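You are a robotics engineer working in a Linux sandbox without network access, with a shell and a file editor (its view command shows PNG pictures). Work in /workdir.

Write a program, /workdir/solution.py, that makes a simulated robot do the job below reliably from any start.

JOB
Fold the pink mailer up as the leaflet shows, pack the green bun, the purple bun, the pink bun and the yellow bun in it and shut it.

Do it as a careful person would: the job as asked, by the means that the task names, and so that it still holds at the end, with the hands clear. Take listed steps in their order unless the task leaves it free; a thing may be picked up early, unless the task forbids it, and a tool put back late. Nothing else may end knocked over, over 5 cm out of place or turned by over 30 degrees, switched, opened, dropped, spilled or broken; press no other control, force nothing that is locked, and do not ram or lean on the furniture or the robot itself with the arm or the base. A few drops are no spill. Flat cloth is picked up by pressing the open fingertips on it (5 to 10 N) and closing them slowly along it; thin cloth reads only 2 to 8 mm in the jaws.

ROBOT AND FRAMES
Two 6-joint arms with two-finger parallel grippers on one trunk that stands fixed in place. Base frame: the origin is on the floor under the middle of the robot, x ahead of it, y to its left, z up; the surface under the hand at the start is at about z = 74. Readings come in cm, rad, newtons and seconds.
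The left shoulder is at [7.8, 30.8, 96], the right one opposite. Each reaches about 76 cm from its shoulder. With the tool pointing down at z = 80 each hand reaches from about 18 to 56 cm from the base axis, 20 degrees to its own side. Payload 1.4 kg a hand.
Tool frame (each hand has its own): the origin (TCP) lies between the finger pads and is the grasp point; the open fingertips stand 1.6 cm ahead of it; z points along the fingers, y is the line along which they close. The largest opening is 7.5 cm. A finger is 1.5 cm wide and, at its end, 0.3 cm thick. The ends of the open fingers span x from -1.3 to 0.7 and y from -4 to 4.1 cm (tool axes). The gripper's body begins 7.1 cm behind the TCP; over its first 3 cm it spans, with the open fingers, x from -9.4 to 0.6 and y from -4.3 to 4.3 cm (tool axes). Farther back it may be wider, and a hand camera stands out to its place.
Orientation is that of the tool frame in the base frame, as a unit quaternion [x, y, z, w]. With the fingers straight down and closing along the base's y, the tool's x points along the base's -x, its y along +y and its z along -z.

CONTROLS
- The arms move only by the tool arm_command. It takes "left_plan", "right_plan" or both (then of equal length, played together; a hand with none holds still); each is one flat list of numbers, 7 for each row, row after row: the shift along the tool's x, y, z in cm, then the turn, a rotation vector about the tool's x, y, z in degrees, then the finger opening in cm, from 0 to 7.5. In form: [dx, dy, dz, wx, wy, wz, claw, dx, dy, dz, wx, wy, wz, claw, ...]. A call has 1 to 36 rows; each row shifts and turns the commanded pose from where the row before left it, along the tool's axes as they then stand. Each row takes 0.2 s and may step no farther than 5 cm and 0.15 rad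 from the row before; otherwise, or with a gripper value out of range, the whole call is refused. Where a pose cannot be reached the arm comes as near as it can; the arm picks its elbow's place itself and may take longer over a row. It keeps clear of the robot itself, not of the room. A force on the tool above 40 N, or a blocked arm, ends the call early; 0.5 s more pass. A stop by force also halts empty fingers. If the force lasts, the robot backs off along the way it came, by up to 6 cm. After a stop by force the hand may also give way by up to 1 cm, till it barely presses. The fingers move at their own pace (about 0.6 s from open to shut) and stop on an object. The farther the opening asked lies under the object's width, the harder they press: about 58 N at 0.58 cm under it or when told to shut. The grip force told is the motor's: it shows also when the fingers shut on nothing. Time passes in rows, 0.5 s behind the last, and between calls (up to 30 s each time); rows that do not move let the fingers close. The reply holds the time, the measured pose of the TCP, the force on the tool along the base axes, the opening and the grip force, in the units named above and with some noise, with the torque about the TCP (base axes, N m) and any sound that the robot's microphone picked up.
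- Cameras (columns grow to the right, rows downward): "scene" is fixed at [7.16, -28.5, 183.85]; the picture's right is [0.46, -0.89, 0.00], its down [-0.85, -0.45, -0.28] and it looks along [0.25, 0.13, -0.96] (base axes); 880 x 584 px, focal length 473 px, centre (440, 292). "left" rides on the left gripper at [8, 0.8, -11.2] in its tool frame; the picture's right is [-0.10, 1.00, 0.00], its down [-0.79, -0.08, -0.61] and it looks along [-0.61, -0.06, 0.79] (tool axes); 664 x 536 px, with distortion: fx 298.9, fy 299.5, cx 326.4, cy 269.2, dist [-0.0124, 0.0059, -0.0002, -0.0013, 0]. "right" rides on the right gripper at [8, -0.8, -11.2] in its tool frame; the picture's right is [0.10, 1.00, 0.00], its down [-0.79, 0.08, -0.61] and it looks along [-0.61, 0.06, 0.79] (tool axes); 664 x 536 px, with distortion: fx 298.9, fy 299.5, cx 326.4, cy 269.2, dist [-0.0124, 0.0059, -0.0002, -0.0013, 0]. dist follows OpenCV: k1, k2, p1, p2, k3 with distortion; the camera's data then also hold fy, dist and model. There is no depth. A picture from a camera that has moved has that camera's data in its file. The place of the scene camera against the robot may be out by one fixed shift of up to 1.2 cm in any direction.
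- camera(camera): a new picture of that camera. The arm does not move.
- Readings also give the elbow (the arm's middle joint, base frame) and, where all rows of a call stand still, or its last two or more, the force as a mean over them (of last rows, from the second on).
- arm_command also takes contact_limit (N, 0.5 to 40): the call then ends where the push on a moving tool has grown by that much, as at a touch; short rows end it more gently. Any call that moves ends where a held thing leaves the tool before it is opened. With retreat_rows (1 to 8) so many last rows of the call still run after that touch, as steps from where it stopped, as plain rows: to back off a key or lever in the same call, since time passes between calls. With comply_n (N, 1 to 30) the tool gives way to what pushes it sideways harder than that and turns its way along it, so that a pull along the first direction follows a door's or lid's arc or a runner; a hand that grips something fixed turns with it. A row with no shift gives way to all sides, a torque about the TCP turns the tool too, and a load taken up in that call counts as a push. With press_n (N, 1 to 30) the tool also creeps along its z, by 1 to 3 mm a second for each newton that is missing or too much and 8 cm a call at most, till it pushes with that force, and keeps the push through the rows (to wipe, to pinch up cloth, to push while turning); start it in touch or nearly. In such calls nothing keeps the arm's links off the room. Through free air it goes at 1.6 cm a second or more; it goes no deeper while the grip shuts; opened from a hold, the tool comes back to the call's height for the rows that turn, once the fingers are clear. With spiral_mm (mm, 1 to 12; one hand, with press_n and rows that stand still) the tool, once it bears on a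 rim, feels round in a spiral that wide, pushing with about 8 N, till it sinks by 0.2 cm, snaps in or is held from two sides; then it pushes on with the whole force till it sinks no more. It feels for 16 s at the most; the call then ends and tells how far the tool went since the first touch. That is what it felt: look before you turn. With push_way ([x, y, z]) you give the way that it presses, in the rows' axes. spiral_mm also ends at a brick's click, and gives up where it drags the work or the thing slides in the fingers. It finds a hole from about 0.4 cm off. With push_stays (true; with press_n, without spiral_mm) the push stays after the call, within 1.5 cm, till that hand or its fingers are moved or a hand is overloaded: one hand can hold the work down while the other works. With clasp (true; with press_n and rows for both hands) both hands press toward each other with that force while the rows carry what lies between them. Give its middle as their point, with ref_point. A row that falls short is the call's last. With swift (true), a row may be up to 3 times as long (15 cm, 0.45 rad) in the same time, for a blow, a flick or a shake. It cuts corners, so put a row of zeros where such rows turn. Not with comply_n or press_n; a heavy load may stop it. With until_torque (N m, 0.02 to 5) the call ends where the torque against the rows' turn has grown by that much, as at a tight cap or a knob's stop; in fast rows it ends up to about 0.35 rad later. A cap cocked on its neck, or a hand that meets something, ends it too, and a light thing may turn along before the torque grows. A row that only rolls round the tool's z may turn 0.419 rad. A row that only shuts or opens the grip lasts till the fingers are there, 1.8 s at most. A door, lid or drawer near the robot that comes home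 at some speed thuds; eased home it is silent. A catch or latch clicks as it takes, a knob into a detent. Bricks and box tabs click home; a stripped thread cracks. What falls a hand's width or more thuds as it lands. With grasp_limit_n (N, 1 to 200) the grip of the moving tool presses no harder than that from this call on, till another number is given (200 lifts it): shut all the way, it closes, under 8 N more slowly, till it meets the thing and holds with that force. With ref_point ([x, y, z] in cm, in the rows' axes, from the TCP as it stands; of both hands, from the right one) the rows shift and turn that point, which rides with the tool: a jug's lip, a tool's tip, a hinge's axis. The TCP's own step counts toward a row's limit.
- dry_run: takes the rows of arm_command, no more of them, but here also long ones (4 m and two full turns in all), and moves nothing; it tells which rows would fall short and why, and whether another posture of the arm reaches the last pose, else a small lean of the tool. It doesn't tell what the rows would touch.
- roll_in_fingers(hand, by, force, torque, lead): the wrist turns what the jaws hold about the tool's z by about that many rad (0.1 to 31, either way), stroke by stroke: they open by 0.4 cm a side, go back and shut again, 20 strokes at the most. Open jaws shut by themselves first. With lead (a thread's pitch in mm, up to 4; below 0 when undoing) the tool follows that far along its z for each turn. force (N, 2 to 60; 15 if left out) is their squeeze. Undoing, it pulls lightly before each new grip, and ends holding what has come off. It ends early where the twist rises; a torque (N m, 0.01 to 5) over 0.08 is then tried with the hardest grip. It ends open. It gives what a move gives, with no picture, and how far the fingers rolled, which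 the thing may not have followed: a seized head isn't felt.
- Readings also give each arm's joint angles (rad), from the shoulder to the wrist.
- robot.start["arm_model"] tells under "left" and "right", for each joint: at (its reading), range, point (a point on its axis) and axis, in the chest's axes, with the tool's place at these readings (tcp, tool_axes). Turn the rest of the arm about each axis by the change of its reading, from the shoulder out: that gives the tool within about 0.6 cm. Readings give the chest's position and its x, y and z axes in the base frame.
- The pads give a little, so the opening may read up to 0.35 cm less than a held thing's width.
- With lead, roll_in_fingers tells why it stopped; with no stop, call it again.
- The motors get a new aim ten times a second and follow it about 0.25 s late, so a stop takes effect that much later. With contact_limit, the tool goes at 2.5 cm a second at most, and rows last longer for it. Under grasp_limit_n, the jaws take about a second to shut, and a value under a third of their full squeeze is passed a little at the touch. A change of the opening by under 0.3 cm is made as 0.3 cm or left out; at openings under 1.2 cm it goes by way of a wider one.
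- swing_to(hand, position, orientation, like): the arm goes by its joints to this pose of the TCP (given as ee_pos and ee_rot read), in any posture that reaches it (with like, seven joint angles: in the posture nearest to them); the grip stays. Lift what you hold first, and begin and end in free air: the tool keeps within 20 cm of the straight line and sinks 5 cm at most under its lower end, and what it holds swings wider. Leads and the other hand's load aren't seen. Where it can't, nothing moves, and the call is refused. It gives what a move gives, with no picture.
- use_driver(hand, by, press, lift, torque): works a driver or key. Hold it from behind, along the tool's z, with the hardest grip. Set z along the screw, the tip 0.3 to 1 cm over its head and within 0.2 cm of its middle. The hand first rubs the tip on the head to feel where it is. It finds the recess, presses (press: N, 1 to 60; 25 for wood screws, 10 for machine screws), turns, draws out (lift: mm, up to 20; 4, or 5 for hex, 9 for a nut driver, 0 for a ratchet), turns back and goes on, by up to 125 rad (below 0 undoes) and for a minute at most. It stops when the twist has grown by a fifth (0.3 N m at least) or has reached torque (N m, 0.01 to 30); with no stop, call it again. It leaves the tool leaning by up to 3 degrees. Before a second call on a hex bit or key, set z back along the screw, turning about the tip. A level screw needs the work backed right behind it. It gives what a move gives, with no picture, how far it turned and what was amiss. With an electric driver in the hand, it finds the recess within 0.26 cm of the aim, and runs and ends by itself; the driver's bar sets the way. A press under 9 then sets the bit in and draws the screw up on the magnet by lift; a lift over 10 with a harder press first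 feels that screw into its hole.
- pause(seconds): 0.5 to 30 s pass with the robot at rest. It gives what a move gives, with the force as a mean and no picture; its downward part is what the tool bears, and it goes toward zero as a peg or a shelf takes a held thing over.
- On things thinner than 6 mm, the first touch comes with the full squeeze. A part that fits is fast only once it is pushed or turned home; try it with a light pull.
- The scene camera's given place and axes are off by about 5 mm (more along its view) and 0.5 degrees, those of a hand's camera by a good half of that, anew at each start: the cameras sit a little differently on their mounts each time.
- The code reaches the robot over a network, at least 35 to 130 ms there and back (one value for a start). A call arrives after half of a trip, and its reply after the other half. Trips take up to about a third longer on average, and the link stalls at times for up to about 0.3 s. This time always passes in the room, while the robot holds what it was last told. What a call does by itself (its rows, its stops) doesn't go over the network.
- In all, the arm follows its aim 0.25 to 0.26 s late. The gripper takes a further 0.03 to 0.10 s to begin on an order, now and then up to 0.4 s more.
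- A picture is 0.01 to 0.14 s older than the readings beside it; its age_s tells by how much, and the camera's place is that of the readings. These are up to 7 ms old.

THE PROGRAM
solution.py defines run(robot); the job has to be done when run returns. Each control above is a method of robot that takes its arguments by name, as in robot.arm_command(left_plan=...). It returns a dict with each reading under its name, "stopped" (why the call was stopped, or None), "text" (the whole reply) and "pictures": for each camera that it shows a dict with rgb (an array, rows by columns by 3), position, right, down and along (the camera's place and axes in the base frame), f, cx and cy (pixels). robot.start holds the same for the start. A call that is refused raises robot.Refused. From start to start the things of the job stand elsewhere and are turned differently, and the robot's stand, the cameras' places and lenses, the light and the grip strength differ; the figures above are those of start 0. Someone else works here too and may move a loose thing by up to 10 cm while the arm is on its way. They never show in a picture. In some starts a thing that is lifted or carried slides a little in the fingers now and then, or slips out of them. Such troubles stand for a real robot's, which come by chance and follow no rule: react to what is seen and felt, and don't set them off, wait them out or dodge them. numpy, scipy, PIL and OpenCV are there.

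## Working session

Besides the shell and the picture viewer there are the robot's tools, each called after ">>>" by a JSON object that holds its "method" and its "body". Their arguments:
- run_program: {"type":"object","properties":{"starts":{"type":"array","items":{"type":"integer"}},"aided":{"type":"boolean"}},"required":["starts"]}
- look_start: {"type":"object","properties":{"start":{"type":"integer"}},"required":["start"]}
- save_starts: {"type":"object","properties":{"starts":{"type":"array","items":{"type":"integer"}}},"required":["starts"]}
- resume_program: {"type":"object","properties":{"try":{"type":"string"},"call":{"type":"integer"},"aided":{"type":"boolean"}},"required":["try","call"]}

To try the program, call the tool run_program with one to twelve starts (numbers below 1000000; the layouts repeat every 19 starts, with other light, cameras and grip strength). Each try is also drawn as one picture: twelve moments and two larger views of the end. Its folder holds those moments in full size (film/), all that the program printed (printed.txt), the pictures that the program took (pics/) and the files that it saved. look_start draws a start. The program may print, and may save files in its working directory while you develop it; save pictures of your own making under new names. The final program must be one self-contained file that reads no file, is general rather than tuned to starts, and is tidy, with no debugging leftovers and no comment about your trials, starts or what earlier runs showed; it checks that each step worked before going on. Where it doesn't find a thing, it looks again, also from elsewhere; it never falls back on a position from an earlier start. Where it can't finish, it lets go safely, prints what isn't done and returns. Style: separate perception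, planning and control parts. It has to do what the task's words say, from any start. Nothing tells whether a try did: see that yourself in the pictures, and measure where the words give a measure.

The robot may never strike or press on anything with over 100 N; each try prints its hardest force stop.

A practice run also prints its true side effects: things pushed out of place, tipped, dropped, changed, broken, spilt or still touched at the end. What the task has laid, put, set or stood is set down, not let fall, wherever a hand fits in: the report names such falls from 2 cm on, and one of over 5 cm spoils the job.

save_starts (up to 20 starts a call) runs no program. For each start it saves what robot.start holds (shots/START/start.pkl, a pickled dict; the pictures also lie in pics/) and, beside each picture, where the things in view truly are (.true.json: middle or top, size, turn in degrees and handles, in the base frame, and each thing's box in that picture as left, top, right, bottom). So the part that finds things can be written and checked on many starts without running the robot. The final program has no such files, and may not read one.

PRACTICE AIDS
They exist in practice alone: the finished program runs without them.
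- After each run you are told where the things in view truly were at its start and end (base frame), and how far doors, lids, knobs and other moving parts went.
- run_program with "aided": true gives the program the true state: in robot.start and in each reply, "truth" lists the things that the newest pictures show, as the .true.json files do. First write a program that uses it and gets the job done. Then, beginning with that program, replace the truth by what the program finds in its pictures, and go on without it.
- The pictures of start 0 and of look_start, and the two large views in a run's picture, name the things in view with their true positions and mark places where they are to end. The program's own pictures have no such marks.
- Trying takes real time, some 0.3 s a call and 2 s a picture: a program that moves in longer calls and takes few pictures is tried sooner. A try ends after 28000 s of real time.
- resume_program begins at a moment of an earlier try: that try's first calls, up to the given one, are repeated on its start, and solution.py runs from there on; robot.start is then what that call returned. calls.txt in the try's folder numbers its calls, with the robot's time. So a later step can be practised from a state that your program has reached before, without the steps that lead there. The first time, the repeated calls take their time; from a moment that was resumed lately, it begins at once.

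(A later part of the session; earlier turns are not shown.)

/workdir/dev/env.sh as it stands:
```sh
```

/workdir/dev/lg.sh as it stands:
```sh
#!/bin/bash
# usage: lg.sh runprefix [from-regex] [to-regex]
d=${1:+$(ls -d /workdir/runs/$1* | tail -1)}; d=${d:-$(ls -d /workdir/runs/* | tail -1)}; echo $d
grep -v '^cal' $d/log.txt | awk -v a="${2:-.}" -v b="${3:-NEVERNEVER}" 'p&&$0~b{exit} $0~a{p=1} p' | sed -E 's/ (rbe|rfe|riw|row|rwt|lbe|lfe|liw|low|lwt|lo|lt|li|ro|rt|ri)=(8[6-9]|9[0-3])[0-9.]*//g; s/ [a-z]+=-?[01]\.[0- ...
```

```bash
cd /workdir/dev; . ./env.sh; for s in 23 24; do W=200 ./lg.sh 077_start$s | sed -n '/## shut the lid 0/,/## shut the lid 2/p' | cut -c1-200 | sed -E 's/ (bw|fw|low|row|liw|riw|lwt|rwt|lfe|rfe|lbe|rbe)=[-0-9.]*//g' | head -24; done; grep -n "def closing_rows" -B22 -A28 src/37_plan.py
```

```text
## shut the lid 0
stand [32 14  0] [29.  4.  0.] 1.12
t807 #495 led w 0.24 r p -5.1 -5.7 5.3 e 0.13 -0.20 0.11 F -1 -2 1 | (31.4 4.6 -1 tilt1) rlw=88.7 tf=43.5
t807 #496 led w 0.24 r p -5.2 -5.6 5.2 e 0.04 -0.08 0.18 F 0 -1 0 | (31.3 4.7 -1) rlw=88.7 tf=43.5
t812 #501 see lrs 29.30 3.89 -1.2 moved [ 0.21 -0.04 -0.65] share 0.53/613 f=89 b=89 t=45 lw=92 rw=89 | (31.3 4.7 -1) llw=91.3 rlw=88.7 tf=43.5
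t827 #509 lid w 6.5 yield [0. 0. 0.] extra [-0.13  0.03 -0.04] l p 6.4 -1.7 21.6 e 0.13 -0.00 0.03 F 0 -1 0 | (31.3 4.7 -1) llw=91.3 rlw=88.6 tf=43.5
t828 #511 lid w 6.5 yield [-0.  0.  0.] extra [-0.55  0.04 -0.12] l p 5.2 -1.7 20.7 e 0.53 -0.04 0.17 F -0 2 -0 | (31.3 4.7 -1) llw=91.3 l=3.5 rlw=88.6 tf=45.5
  !! call 512 ['left hand out of reach, approached as far as the arm can: row 3 (row 3: the arm would meet the other arm; short by 0.7 cm and 0.017 rad)']
XX FellShort('the left hand fell short') shut_lid:2613 press_lid:2594 play:1737
## shut the lid 1
t833 #515 see s 29.82 4.17 -1.2 moved [0.52 0.29 0.01] share 0.44/331 f=89 b=89 l=8 t=60 lw=91 rw=87 | (31.3 4.7 -1) llw=91.3 rlw=88.6 tf=46.2
t841 #520 see lrs 29.24 3.91 -1.2 moved [-0.57 -0.27  0.  ] share 0.54/771 f=89 b=89 l=7 t=43 lw=93 rw=88 | (31.3 4.7 -1) llw=91.3 rlw=88.6 tf=46.2
t849 #522 see r 29.05 3.98 -0.9 moved [-0.19  0.07  0.26] share 0.55/100 f=89 b=89 l=6 t=43 lw=93 rw=87 | (31.3 4.7 -1) llw=91.3 rlw=88.6 tf=46.2
t853 #524 pinch 0.23 r p -5.2 -5.6 5.1 e -0.01 -0.05 0.07 F -0 -1 -0 | (31.1 4.7 -1) rlw=88.6 tf=46.2
stand [32 14  0] [29.  6.  0.] 0.79
t855 #525 led w 0.23 r p -5.3 -5.6 5.1 e -0.08 -0.08 -0.05 F -1 -3 -0 | (31.2 6.6 -1) rlw=88.6 tf=46.2
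t856 #526 led w 0.23 r p -5.2 -5.6 5.1 e -0.01 -0.06 0.05 F 0 -0 3 | (31.2 6.6 -1) rlw=88.6 tf=46.2
t861 #531 see lrs 29.10 5.87 -0.6 moved [ 0.15 -0.07 -0.2 ] share 0.47/870 f=89 b=89 l=7 t=51 lw=93 rw=87 | (31.1 6.6 -1) llw=91.3 rlw=88.6 tf=46.1
t874 #540 lid w 6.5 yield [0. 0. 0.] extra [ 0.1  -0.1   0.15] l p 6.2 -1.6 21.3 e -0.05 0.14 -0.21 F 1 -2 1 | (31.1 6.6 -1) llw=91.3 rlw=88.6 tf=46.1
t875 #542 lid w 6.5 yield [0. 0. 0.] extra [-0.3  -0.1  -0.11] l p 5.2 -1.7 20.9 e 0.32 0.11 0.11 F 2 -0 2 | (31.1 6.6 -1) llw=91.3 l=2.4 rlw=88.6 tf=46.4
t877 #544 lid w 6.5 yield [-0.  0.  0.] extra [-0.38 -0.14 -0.1 ] l p 2.9 -1.7 19.0 e 0.39 0.12 0.12 F 2 -2 4 | (31.1 6.6 -1) llw=91.3 l=12.4 rlw=88.6 tf=61.4
t878 #546 lid w 6.5 yield [-0.    0.01  0.  ] extra [-0.19 -0.19 -0.32] l p 1.4 -1.6 17.4 e 0.20 0.20 0.33 F 0 1 3 | (31.1 6.6 -1) llw=91.3 l=21.0 rlw=88.6 tf=66.1
t880 #548 lid w 5.8 yield [-0.    0.01  0.  ] extra [ 0.45 -0.35 -0.48] l p 0.3 -1.5 15.6 e -0.47 0.39 0.39 F -1 1 4 | (31.2 6.6 -1) llw=91.3 l=28.8 rlw=88.6 tf=68.6
t881 #550 lid w 5.5 yield [-0.    0.01  0.  ] extra [ 1.27 -0.55 -0.63] l p -0.3 -1.5 15.0 e -1.21 0.57 0.41 F -2 -1 4 | (31.2 6.6 -1) llw=91.3 l=33.5 rlw=88.6 tf=71.
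## shut the lid 0
stand [32 14  0] [30. 10.  6.] 1.20
t822 #491 led w 0.22 r p -5.2 -5.5 5.2 e 0.01 0.03 -0.01 F -0 -2 -0 | (29.9 9.7 5) rlw=90.5 tf=45.3
t823 #492 led w 0.22 r p -5.2 -5.3 5.1 e -0.02 0.16 0.07 F 0 -2 0 | (29.9 9.9 5) rlw=90.5 tf=45.3
t829 #497 see lrs 30.31 9.93 5.0 moved [ 0.15 -0.03 -0.44] share 0.60/574 f=89 b=89 t=49 lw=89 rw=90 | (29.9 9.9 5) llw=89.5 rlw=90.5 tf=45.3
t843 #505 lid w 6.5 yield [0.   0.01 0.  ] extra [-0.02  0.01 -0.03] l p 6.2 -1.7 21.6 e 0.03 0.01 0.03 F 1 -0 0 | (29.9 9.9 5) llw=89.5 rlw=90.5 tf=45.3
t844 #507 lid w 6.5 yield [0.   0.01 0.  ] extra [-0.33 -0.07 -0.09] l p 5.1 -1.7 20.7 e 0.31 0.04 0.14 F 2 -2 2 | (29.9 9.9 5) llw=89.5 l=3.5 rlw=90.5 tf=48.9
t846 #509 lid w 6.5 yield [-0.01  0.01  0.  ] extra [-0.43 -0.11 -0.03] l p 2.8 -1.7 18.9 e 0.40 0.05 0.09 F 1 -2 3 | (29.9 9.9 5) llw=89.5 l=11.6 rlw=90.5 tf=62.9
t847 #511 lid w 6.5 yield [-0.01  0.01  0.  ] extra [-0.35 -0.15 -0.22] l p 1.5 -1.7 17.4 e 0.34 0.10 0.25 F 1 -1 4 | (29.9 9.9 5) llw=89.5 l=19.9 rlw=90.5 tf=68.5
t849 #513 lid w 5.7 yield [-0.01  0.01  0.  ] extra [ 0.19 -0.25 -0.36] l p 0.3 -1.5 15.6 e -0.23 0.29 0.34 F -1 1 4 | (29.9 9.9 5) llw=89.5 l=27.3 rlw=90.5 tf=71.1
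t850 #515 lid w 5.5 yield [0.08 0.01 0.  ] extra [ 0.96 -0.34 -0.48] l p -0.3 -1.5 15.0 e -0.81 0.44 0.34 F -2 -0 4 | (29.9 9.9 5) llw=89.5 l=31.3 rlw=90.5 tf=74.2
t851 #517 lid w 5.1 yield [0.04 0.04 0.  ] extra [ 1.39 -0.45 -0.57] l p -0.3 -1.5 14.5 e -1.19 0.63 0.38 F -2 0 4 | (30.0 9.9 5) llw=89.5 l=32.3 rlw=90.5 tf=83.8
t852 #519 lid w 4.5 yield [0.04 0.05 0.  ] extra [ 1.61 -0.56 -0.54] l p -0.4 -1.5 14.0 e -1.41 0.75 0.37 F -3 -1 6 | (30.0 9.9 5) llw=89.5 l=33.6 rlw=90.5 tf=94.6
t854 #521 lid w 4.2 yield [0.08 0.   0.  ] extra [ 1.71 -0.72 -0.51] l p -0.4 -1.5 13.7 e -1.43 0.86 0.33 F -3 -1 6 | (30.0 9.9 5) llw=89.5 l=36.0 rlw=90.5 tf=102.1
t855 #523 lid w 3.9 yield [0.04 0.01 0.  ] extra [ 1.7  -0.92  0.02] l p -0.6 -1.6 13.2 e -1.50 0.99 0.17 F -4 -1 6 | (30.0 9.9 5) llw=89.5 l=38.8 rlw=90.5 tf=110.5
t856 #525 lid w 3.9 yield [0.03 0.01 0.  ] extra [ 1.28 -1.09  0.14] l p -0.8 -1.6 13.1 e -1.09 1.14 0.10 F -3 -1 6 | (30.0 9.9 5) llw=89.5 l=40.6 rlw=90.5 tf=113.0
  !! call 526 ['left hand out of reach, approached as far as the arm can: row 1 (row 1: the arm would meet the other arm; short by 0.6 cm and 0.052 rad)']
t857 #527 lid w 3.9 yield [0.01 0.02 0.  ] extra [ 0.32 -1.3  -0.2 ] l p -0.8 -1.6 13.1 e 0.21 0.18 -0.04 F -3 -0 6 | (30.0 9.9 5) llw=89.5 l=40.6 rlw=90.5 tf=113.0
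  !! call 528 ['left hand out of reach, approached as far as the arm can: row 1 (row 1: the arm would meet the other arm; short by 0.6 cm and 0.07 rad)']
XX FellShort('the left hand fell short') shut_lid:2613 press_lid:2594 play:1737
## shut the lid 1
  !! call 529 ['left hand out of reach, approached as far as the arm can: row 3 (row 3: the arm would meet the other arm; short by 1.3 cm and 0.0 rad)']
t861 #531 see s 30.99 9.42 5.0 moved [ 0.63 -0.57  0.02] share 0.64/99 f=89 b=89 l=41 t=105 lw=92 rw=90 | (30.7 9.7 5) llw=89.4 l=37.0 rlw=90.5 tf=106.2
  !! call 532 ['stopped in row 4 (left hand): the held thing left the tool; the commanded pose is now the measured one']
245-    """A point on the outer face of the tuck, `beyond` its crease, or on the lid for a distance below 0."""
246-    state = Mailer(np.eye(4), dict(mailer.angles, lid=lid, tuck=tuck))
247-    return apply(state.frame("tuck" if beyond > 0 else "lid"), (21.41 + beyond, 0, 0))
248-
249-
250-def ridge_tip(hand, beyond, opening):
251-    """The edge of the front fingertip in the tool's frame, or of the rear one for a distance below 0."""
252-    return -0.3, -np.sign(beyond) * SIDE[hand] * (opening / 2 + PAD), TIP
253-
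254-
255-def ridge_row(hand, mailer, lid, tuck, beyond, lean, opening):
256-    """The fingers astride the tuck's crease: the front tip is on that point of the tuck, or the rear one on the lid."""
257-    point = ridge_point(mailer, lid, tuck, beyond) - (0, SIDE[hand] * OFF_MIDDLE, 0)
258-    return mailer.pose @ place(point, upright(hand, 90, lean), ridge_tip(hand, beyond, opening)), opening
259-
260-
261-def wedge_row(hand, mailer, lid, tuck, clear=0.0):
262-    """The front tip on the tuck, and the rear one so much clear of the lid."""
263-    span = ridge_point(mailer, lid, tuck, -ON_LID) + clear * np.array([cosd(lid), 0, sind(lid)]) - ridge_point(mailer, lid, tuck, ON_TUCK)
264-    return ridge_row(hand, mailer, lid, tuck, ON_TUCK, np.degrees(np.arctan2(span[2], span[0])), np.linalg.norm(span) - 2 * PAD)
265-
266-
267:def closing_rows(hand, mailer):
268-    """The way that shuts the lid: (pose, opening, the fingertip that steers: 1 for the front one, -1 for the rear one, 0 for none)."""
269-    rows = [(*ridge_row(hand, mailer, lid, tuck, ON_TUCK, lean, 6.5), 1) for lid, tuck, lean in ((0, 42, 10), (5, 52, 6), (14, 63, 2), (21, 74, -2))]
270-    rows += [(*wedge_row(hand, mailer, *row), 1) for row in ((25, 82, 1.0), (28, 88, 0.8), (30, 94, 0.5), (32, 100, 0.2), (33, 105, 0))]
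271-    rows += [(*wedge_row(hand, mailer, *row), -1) for row in ((35, 110), (40, 112), (46, 113), (52, 113), (58, 113))]
272-    return rows + [(*ridge_row(hand, mailer, lid, 0, -ON_LID, lean, opening), -1 * (lid < 85)) for lid, lean, opening in
273-                   ((63, 35, 3.7), (68, 32, 3.7), (73, 22, 3.9), (78, 10, 4.2), (84, 4, 4.4), (89, 0, 4.4), (93, 0, 4.4))]
274-
275-
276-def end_state(hand, mailer, outer, rolled):
277-    """The mailer with one end's outer wall raised and its inner wall rolled over by so much in all."""
278-    return mailer.folded({hand + " outer": outer, hand + " top": rolled / 2, hand + " inner": rolled / 2})
279-
280-
281-def end_push_row(hand, mailer, outer, rolled, reach, lean, along=-0.5):
282-    """The shut fingertips under the inner wall, `reach` beyond its crease."""
283-    s = SIDE[hand]
284-    point = apply(inverse(mailer.pose) @ end_state(hand, mailer, outer, rolled).frame(hand + " inner"), (along, s * (19.8 + reach), 0))
285-    return mailer.pose @ place(point, upright(hand, 0, 28, lean), (-0.3, -s * 0.47, TIP)), 0.0
286-
287-
288-def roll_row(hand, mailer, outer, rolled, reach, along=-0.5):
289-    """One fingertip on the inner wall, `reach` beyond its crease, and the other on the outer wall."""
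290-    s = SIDE[hand]
291-    inner = apply(inverse(mailer.pose) @ end_state(hand, mailer, outer, rolled).frame(hand + " inner"), (along, s * (19.8 + reach), 0))
292-    low = min(4.3, inner[2])
293-    inward, up = HALF_LENGTH + CARD / 2 + low * cosd(outer) - s * inner[1], inner[2] - low * sind(outer)
294-    lean = np.degrees(np.arctan2(up, inward))
295-    span = np.hypot(inward, up) - 0.4 * sind(lean)
```

```bash
cd /workdir/dev; . ./env.sh; sed -n '228,243p;300,330p' src/37_plan.py; grep -n "def best_stand" -A22 src/37_plan.py | tail -18; R=/workdir/runs; python3 mont.py m 2 1.0 $R/077_start24/fit_531_scene.jpg:150,50,814,584 $R/077_start23/fit_515_scene.jpg:150,50,814,584; for s in 19 20 21 22 23 24 25 30 32 33; do W=200 ./lg.sh 077_start$s | sed -n '/## shut the lid 0/,/## shut the lid 1/p' | grep -E "^stand|out of reach" | head -3 | cut -c1-150 | tr '\n' ' '; echo; done
```

```text
    flap, share = hand + " " + kind, np.clip(angle / 150, 0, 1)
    (x, y), first, last = PUSHES[kind]
    heading, slope = (1 - share, share) @ np.array([first, last])
    attitude = handed(hand, turn("z", heading) @ aim((cosd(slope), 0, -sind(slope)), (0, 0, -1)) @ turn("z", 108))
    return touch_pose(mailer.folded({flap: angle}).frame(flap), (x, SIDE[hand] * y), mailer.pose @ attitude, lead)


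ON_LID, ON_TUCK, OFF_MIDDLE = 3.1, 3.8, 2.0


def backstop_pose(hand, mailer, lead=0.0):
    """The shut fingertips against the back wall, from the hand's own side."""
    attitude = handed(hand, turn("z", 108) @ aim((cosd(23), 0, -sind(23)), (0, 0, -1)) @ turn("z", 96))
    return touch_pose(mailer.frame("back"), (HALF_DEPTH + 4.8, (OFF_MIDDLE - 0.5) * SIDE[hand]), mailer.pose @ attitude, lead)


        (88, 162, 5.3))


def ears_pose(hand, mailer, height):
    """The fingers astride both ears of the hand's own end."""
    return mailer.pose @ place((0.15, SIDE[hand] * 12.5, height), upright(hand, 0, 35))


def seat_pose(hand, mailer, height):
    """The shut fingertips over the top of a rolled end wall."""
    return mailer.pose @ place((0, SIDE[hand] * 12.3, height), upright(hand, 0, 28), (0.65, 0, TIP))


def watch_poses(hand, point):
    """Places from which the hand's camera has the point well in view."""
    for around, height, far in itertools.product((50, 70, 30, 90), (24, 30), (20, 14)):
        way = np.array([cosd(around), -SIDE[hand] * sind(around), 0])
        yield place(point - far * way + (0, 0, height), aim(0.45 * way + (0, 0, -1), -way))


149-        change = np.zeros(3)
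150-        for step in (4.0, 2.0, 2.0, 1.0, 1.0):
151-            steps = [np.array(s) * (1, 2, 3) * step for s in itertools.product((0, -1, 1), repeat=3) if np.abs(s).sum() < 3]
152-            change = max((change + s for s in steps), key=rated)
153-        note("stand", np.array(wish), np.array(wish) + change, "%.2f" % score(mirrored(hand, *(np.array(wish) + change))))  # DEV
154-        return mirrored(hand, *(np.array(wish) + change))
155-
156-    def held_score(self, grip, states, approach=0.0):
157-        """Room for a hand that holds a flap through these states, and for its way to the first."""
158-        wing = [grip.hand + " wing"] * ("back" in grip.panel)
159-        scores = [min(self.hand_score(grip.hand, m, grip.pose(m), without=wing), self.stand_score(m)) for m in states]
160-        if approach:
161-            scores.append(self.hand_score(grip.hand, states[0], grip.pose(states[0]) @ shift(0, 0, -approach), 3.0))
162-        return min(scores)
163-
164-
165-POKE_WIDTH, POKE_LEAN, SCOOP_ANGLE, SCOOP_WIDTH = 5.0, 8.0, 48.0, 2.4
166-
stand [32 14  0] [28. 16. 12.] 1.04 
stand [32 14  0] [28.  8.  3.] 1.21   !! call 612 ['left hand out of reach, approached as far as the arm can: row 3 (row 3: the arm would meet the other arm; short by 1.3 cm and 0.0 rad) 
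stand [32 14  0] [28. 12.  6.] 1.15 
stand [32 14  0] [26.  8.  3.] 1.06 
stand [32 14  0] [29.  4.  0.] 1.12   !! call 512 ['left hand out of reach, approached as far as the arm can: row 3 (row 3: the arm would meet the other arm; short by 0.7 cm and 0.017 ra 
stand [32 14  0] [30. 10.  6.] 1.20   !! call 526 ['left hand out of reach, approached as far as the arm can: row 1 (row 1: the arm would meet the other arm; short by 0.6 cm and 0.052 ra   !! call 528 ['left hand out of reach, approached as far as the arm can: row 1 (row 1: the arm would meet the other arm; short by 0.6 cm and 0.07 rad 
stand [32 14  0] [28. 10.  6.] 1.16 
stand [32 14  0] [29.  8.  3.] 1.21 
stand [32 14  0] [29.  8.  3.] 1.21   !! call 561 ['left hand out of reach, approached as far as the arm can: row 2 (row 2: the arm would meet the other arm; short by 0.3 cm and 0.035 ra   !! call 563 ['left hand out of reach, approached as far as the arm can: row 1 (row 1: the arm would meet the other arm; short by 0.3 cm and 0.052 ra 
stand [32 14  0] [32. 10.  6.] 0.88 
```

View /workdir/pics/m.png

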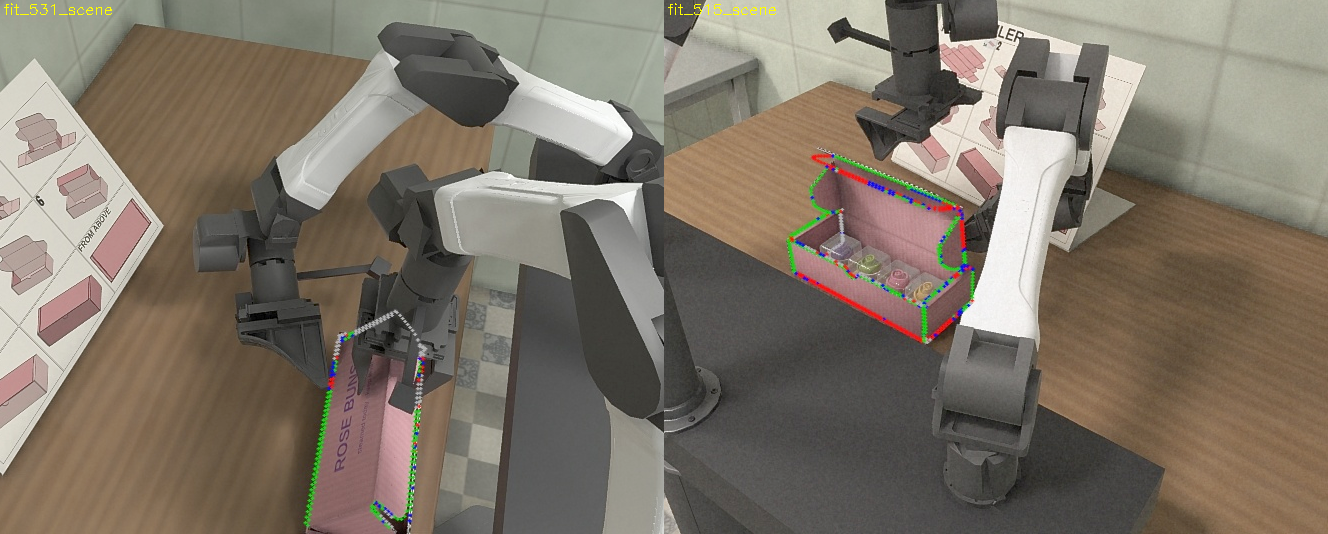

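```bash
cd /workdir/dev; wc -l src/*; cat src/75_shut*
```

```text
   121 src/00_geometry.py
   132 src/10_arm.py
   167 src/20_mailer.py
   177 src/30_vision.py
   212 src/32_track.py
    51 src/33_things.py
   123 src/34_buns.py
   180 src/35_room.py
   319 src/37_plan.py
   152 src/38_planbuns.py
   153 src/40_control.py
   267 src/50_hands.py
   317 src/60_fold.py
   181 src/70_pack.py
    70 src/75_shut.py
    83 src/80_job.py
  2705 total
class Shutter(WallFolder):
    """Folds the lid's flaps and shuts it."""
    LID_HOLD = (25, 5.5)

    def fold_wing(self, side):
        wing = side + " wing"
        if self.mailer.angles[wing] < 83:
            self.push_flap(self.steady(OTHER[side], *self.LID_HOLD), "wing", (34, 0, 6), 153)
        self.expect(wing, 83)

    def fold_tuck(self, hand):
        """With the tray held, take the tuck by its end and crease it."""
        tuck, peak = tuck_grip(hand), 86
        if self.mailer.angles["tuck"] < 32:
            self.present(self.steady(OTHER[hand], *self.LID_HOLD),
                         lambda m: [tuck.pose(m) @ shift(0, 0, -4), tuck.pose(m.folded({"tuck": peak}))],
                         (34, -9, -21), [{"tuck": 12}, {"tuck": 40}])
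            self.take(tuck)
            self.lead(tuck, [self.mailer.folded({"tuck": peak})])
            self.rig.wait(6)
            self.lead(tuck, [self.mailer.folded({"tuck": rest_after(peak - 6)})])
            self.let_go(hand)
            self.stand_by(hand)
            self.observe([hand, "scene"], [scan_of("tuck", 0, 69)])
        self.expect("tuck", 32)

    def set_backstop(self, hand):
        rig = self.rig
        self.go(hand, backstop_pose(hand, self.mailer, -1.5), 0.0)
        rig.move(hand, backstop_pose(hand, self.mailer, -0.4), step=1)
        rig.settle(hand)
        rig.move(hand, backstop_pose(hand, self.mailer, 0.1))

    def press_lid(self, hand):
        """Steer the tuck in between the fingers and press the lid down. Both aims are led on as the arms yield."""
        rig, other = self.rig, OTHER[hand]
        rows = closing_rows(hand, self.mailer)
        self.go(hand, shift(0, 0, 1.5) @ rows[0][0], 6.5)
        rig.settle(hand)
        stop, backstop, extra = rig.at(other)[:3, 3], rig.goal(other), {h: np.zeros(3) for h in HANDS}
        for pose, opening, steering in rows:
            rig.play({hand: rig.blended(hand, [(shift(*extra[hand]) @ pose, opening)], step=0.7),
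                      other: rig.rows(other, shift(*extra[other]) @ backstop)}, holding=False)
            yielded = (rig.at(other)[:3, 3] - stop) * (1, 1, 0)
            extra[other] -= yielded
            if steering:
                wanted = apply(pose, ridge_tip(hand, steering, opening)) + yielded * (steering > 0)
                extra[hand] += wanted - apply(rig.at(hand), ridge_tip(hand, steering, rig.width(hand)))
                extra[hand] *= min(1.0, 2.5 / np.linalg.norm(extra[hand]))
            rig.look(hand)  # DEV
            show(self, hand, "lid w %.1f yield %s extra %s" % (rig.width(hand), yielded, extra[hand]))  # DEV
        rig.wait(8)
        rig.nudge(hand, (0, 0, 9), holding=False)

    def shut_lid(self, hand):
        other = OTHER[hand]
        if self.mailer.angles["lid"] < 85:
            self.present(self.steady(other, *self.LID_HOLD), lambda m: [row[0] for row in closing_rows(hand, m)[::4]], (32, 14, 0),
                         staying=False, own_poses=lambda m: [backstop_pose(other, m, lead) for lead in (-1.5, 0)])
            self.set_backstop(other)
            self.press_lid(hand)
            self.rig.move(other, backstop_pose(other, self.mailer, -2.0), step=1)
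            self.mailer = self.mailer.folded({"lid": 90, "tuck": 90})
            self.stand_by(hand)
            self.stand_by(other)
            self.rig.wait(10)
            self.observe(CAMERAS, [scan_of("lid", 30, 93)])
        self.expect("lid", 85)
```

```bash
cd /workdir/dev; cat src/10_arm*; cat src/80_job*
```

```text
# ======================================================================== model of the arm

JOINT_LOW = np.array([-2.583, -1.536, 0.55, -1.536, 0.035, -2.059])
JOINT_HIGH = np.array([3.019, 2.059, 3.054, 1.536, 3.107, 2.059])
WRIST_TO_TCP = (4.4, 0.0, 16.63)
TIP = 1.6


def arm_foot(hand):
    return shift(6, 30 * SIDE[hand], 96)


def arm_frames(hand, q):
    """Frames of the six joints and of the tool."""
    s = SIDE[hand]
    frames = [arm_foot(hand) @ spin(2, -s * q[0])]
    for offset, axis, angle in (((2, 0, 0), 1, q[1]), ((0, 0, 26.4), 1, q[2]), ((-6, 0, 24.5), 1, q[3]),
                                ((0, 0, 7.4), 0, s * (np.pi / 2 - q[4])), ((0, 0, 0), 2, -s * q[5])):
        frames.append(frames[-1] @ shift(*offset) @ spin(axis, angle))
    return frames + [frames[-1] @ shift(*WRIST_TO_TCP)]


def arm_joints(hand, pose):
    """Joint angles for a tool pose, or None if it is too far."""
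    s = SIDE[hand]
    wrist = pose[:3, 3] - pose[:3, :3] @ WRIST_TO_TCP - arm_foot(hand)[:3, 3]
    heading = np.arctan2(wrist[1], wrist[0])
    local = spin(2, -heading)[:3, :3] @ pose[:3, :3]
    pitch = np.arctan2(local[0, 2], local[2, 2]) % (2 * np.pi)
    swing = -np.arcsin(np.clip(local[1, 2], -1, 1))
    rest = (spin(1, pitch) @ spin(0, swing))[:3, :3].T @ local
    out = np.hypot(wrist[0], wrist[1]) - 2 - 7.4 * np.sin(pitch)
    up = wrist[2] - 7.4 * np.cos(pitch)
    upper, fore, crank = 26.4, np.hypot(6, 24.5), np.arctan2(6, 24.5)
    cosine = (out * out + up * up - upper ** 2 - fore ** 2) / (2 * upper * fore)
    if abs(cosine) > 1:
        return None
    bend = np.arccos(cosine)
    lift = np.arctan2(out, up) - np.arctan2(fore * np.sin(bend), upper + fore * np.cos(bend))
    return np.array([-s * heading, lift, bend + crank, pitch - lift - bend - crank,
                     np.pi / 2 - s * swing, -s * np.arctan2(rest[1, 0], rest[0, 0])])


def within_limits(hand, pose):
    """The pose, turned as far as it takes to keep the joints off their ends."""
    low, high, tried = np.where(np.arange(6) == 2, 0, JOINT_LOW + 0.02), JOINT_HIGH - 0.02, pose
    for _ in range(5):
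        q = arm_joints(hand, tried)
        if q is None or ((low <= q) & (q <= high)).all():
            return tried
        nearest = arm_frames(hand, np.clip(q, low, high))[-1]
        tried = shift(*(pose - nearest)[:3, 3]) @ nearest
    return nearest


def wrist_load(hand, q):
    """Torque (N m) of the hand's weight on the two tilting joints of the wrist."""
    f = arm_frames(hand, q)
    centre = apply(f[5], (0, 0, 6))
    return np.array([np.cross(centre - f[i][:3, 3], (0, 0, -0.11)) @ axis
                     for i, axis in ((3, f[3][:3, 1]), (4, -SIDE[hand] * f[4][:3, 0]))])


class Calibration:
    """Relates the pose that an arm reads to the pose that its tool and camera truly have.

    Unknowns: six joint offsets, the arm's foot (6), the camera's mount (6), the wrist's sag (2).
    """
    MEAN = np.r_[np.zeros(18), 0.5, 0.5]
    SPREAD = np.r_[0.3, 0.6, 0.6, 4, 3, 3, 2, 1, 1, 0.3, 0.7, 0.3, 0.35, 0.35, 0.35, 0.25, 0.25, 0.25, 0.2, 0.2]

    def __init__(self, hand, mount):
        self.hand = hand
        self.nominal_mount = mount
        self.x = self.MEAN.copy()
        self.views = []
        self.fingertips = None

    def _joint_error(self, q, x):
        error = x[:6].copy()
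        error[3:5] += x[18:20] * wrist_load(self.hand, q)
        return np.radians(error)

    def _foot(self, x):
        foot = arm_foot(self.hand)
        return foot @ twist(x[6:12]) @ inverse(foot)

    def mount(self, x=None):
        x = self.x if x is None else x
        return shift(*x[12:15]) @ self.nominal_mount @ twist(np.r_[0, 0, 0, x[15:18]])

    def _tool(self, q, x):
        return self._foot(x) @ arm_frames(self.hand, q + self._joint_error(q, x))[-1]

    def frames(self, q):
        """The true frames of the joints and the tool at these readings."""
        return self._foot(self.x) @ np.array(arm_frames(self.hand, q + self._joint_error(q, self.x)))

    def true(self, read):
        q = arm_joints(self.hand, read)
        return read if q is None else self._tool(q, self.x)

    def joints_for(self, pose):
        """The joint readings at which the tool truly has this pose."""
        q = arm_joints(self.hand, inverse(self._foot(self.x)) @ pose)
        return None if q is None else q - self._joint_error(q - np.radians(self.x[:6]), self.x)

    def read_for(self, pose):
        q = self.joints_for(pose)
        return pose if q is None else within_limits(self.hand, arm_frames(self.hand, q)[-1])

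    def add(self, read, camera, covariance):
        """Take in a camera pose found in a picture, with its covariance in the camera's axes."""
        floor = np.diag([0.04, 0.04, 0.04, 0.08, 0.08, 0.08]) ** 2
        weight = np.linalg.cholesky(np.linalg.inv(covariance + floor)).T
        self.views.append((arm_joints(self.hand, read), inverse(camera), weight))
        self.solve()

    def solve(self):
        def residual(x):
            mount = self.mount(x)
            parts = [w @ untwist(found @ self._tool(q, x) @ mount) for q, found, w in self.views]
            if self.fingertips is not None:
                tips, seen = self.fingertips
                local = apply(inverse(mount), tips)
                parts.append((local[:, :2] / local[:, 2:] - seen).ravel() / 0.003)
            return np.concatenate(parts + [(x - self.MEAN) / self.SPREAD])

        self.x = least_squares(residual, self.x, loss="soft_l1", f_scale=2.0, x_scale=self.SPREAD,
                               ftol=1e-4, max_nfev=20).x


class Job(Packer, Shutter, EndFolder):
    TRIES = 6

    def prepare(self):
        self.survey()
        self.calibrate()

    def steps(self):
        """What is to be done, the method that does it with its arguments, and the scans that tell how it stands after a setback."""
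        def scans(*names):
            return [scan_of(name, 0, 104, 4) for name in names]

        ears = ["%s %s ear" % (side, wall) for side in HANDS for wall in ("back", "front")]
        yield "find the mailer", self.prepare, (), None
        yield "clear the table", self.clear_table, (), []
        yield "raise the front and back walls", self.raise_walls, (), scans("back", "front", *ears)
        for ear in ears:
            yield "fold the %s in" % ear, self.fold_ear, ear.split()[:2], scans(ear, "back", "front")
        for side in HANDS[::-1]:
            yield "raise the %s end" % side, self.raise_end, [side], scans(side + " outer")
        for side in HANDS[::-1]:
            yield "lock the %s end" % side, self.lock_end, [side], [scan_of_end(side)] + scans("back", "front") * (side == "right")
        for colour in BUN_ORDER:
            yield "pack the %s bun" % colour, self.pack, [colour], []
        for side in HANDS[::-1]:
            yield "fold the %s wing" % side, self.fold_wing, [side], scans(side + " wing")
        yield "fold the tuck", self.fold_tuck, ["left"], scans("tuck")
        yield "shut the lid", self.shut_lid, ["left"], scans("lid", "tuck")

    def hands_off(self):
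        """Set down or let go of whatever the hands hold, and draw them back a little."""
        for hand in HANDS:
            if self.holds_bun(hand):
                self.put_aside(hand)
            elif hand not in self.idle:
                self.loads.pop(hand, None)
                width = self.rig.width(hand)
                self.let_go(hand, width + 1.5 * (width > 0.08))

    def recover(self, scans):
        """Take the hands out of the way and find out how things stand."""
        self.hands_off()
        if scans is not None:
            self.mailer = self.mailer.folded({"base": 0})
            self.observe(["scene", *self.idle], scans)
            for hand in HANDS:
                self.stand_by(hand)
            self.observe(CAMERAS, scans)

    def persist(self, what, method, arguments, scans):
        for attempt in range(self.TRIES):
            try:
                note("##", what, attempt)  # DEV
                if attempt:
                    self.recover(scans)
                method(*arguments)
                save(self, what.replace("the ", "").replace(" ", "_"))  # DEV
                return
            except (Setback, self.rig.robot.Refused) as setback:
                trace()  # DEV
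                print("could not %s: %s" % (what, setback))
        raise Unfinished(what)

    def finish(self):
        try:
            self.hands_off()
            for hand in HANDS:
                self.park(hand)
        except (Setback, self.rig.robot.Refused) as setback:
            print("the hands could not be parked: %s" % setback)

    def run(self, first=0):
        steps = list(self.steps())[first:]
        try:
            while steps:
                self.persist(*steps[0])
                del steps[0]
        except Unfinished:
            print("not done: " + "; ".join(step[0] for step in steps))
        if self.mailer:
            self.finish()
```

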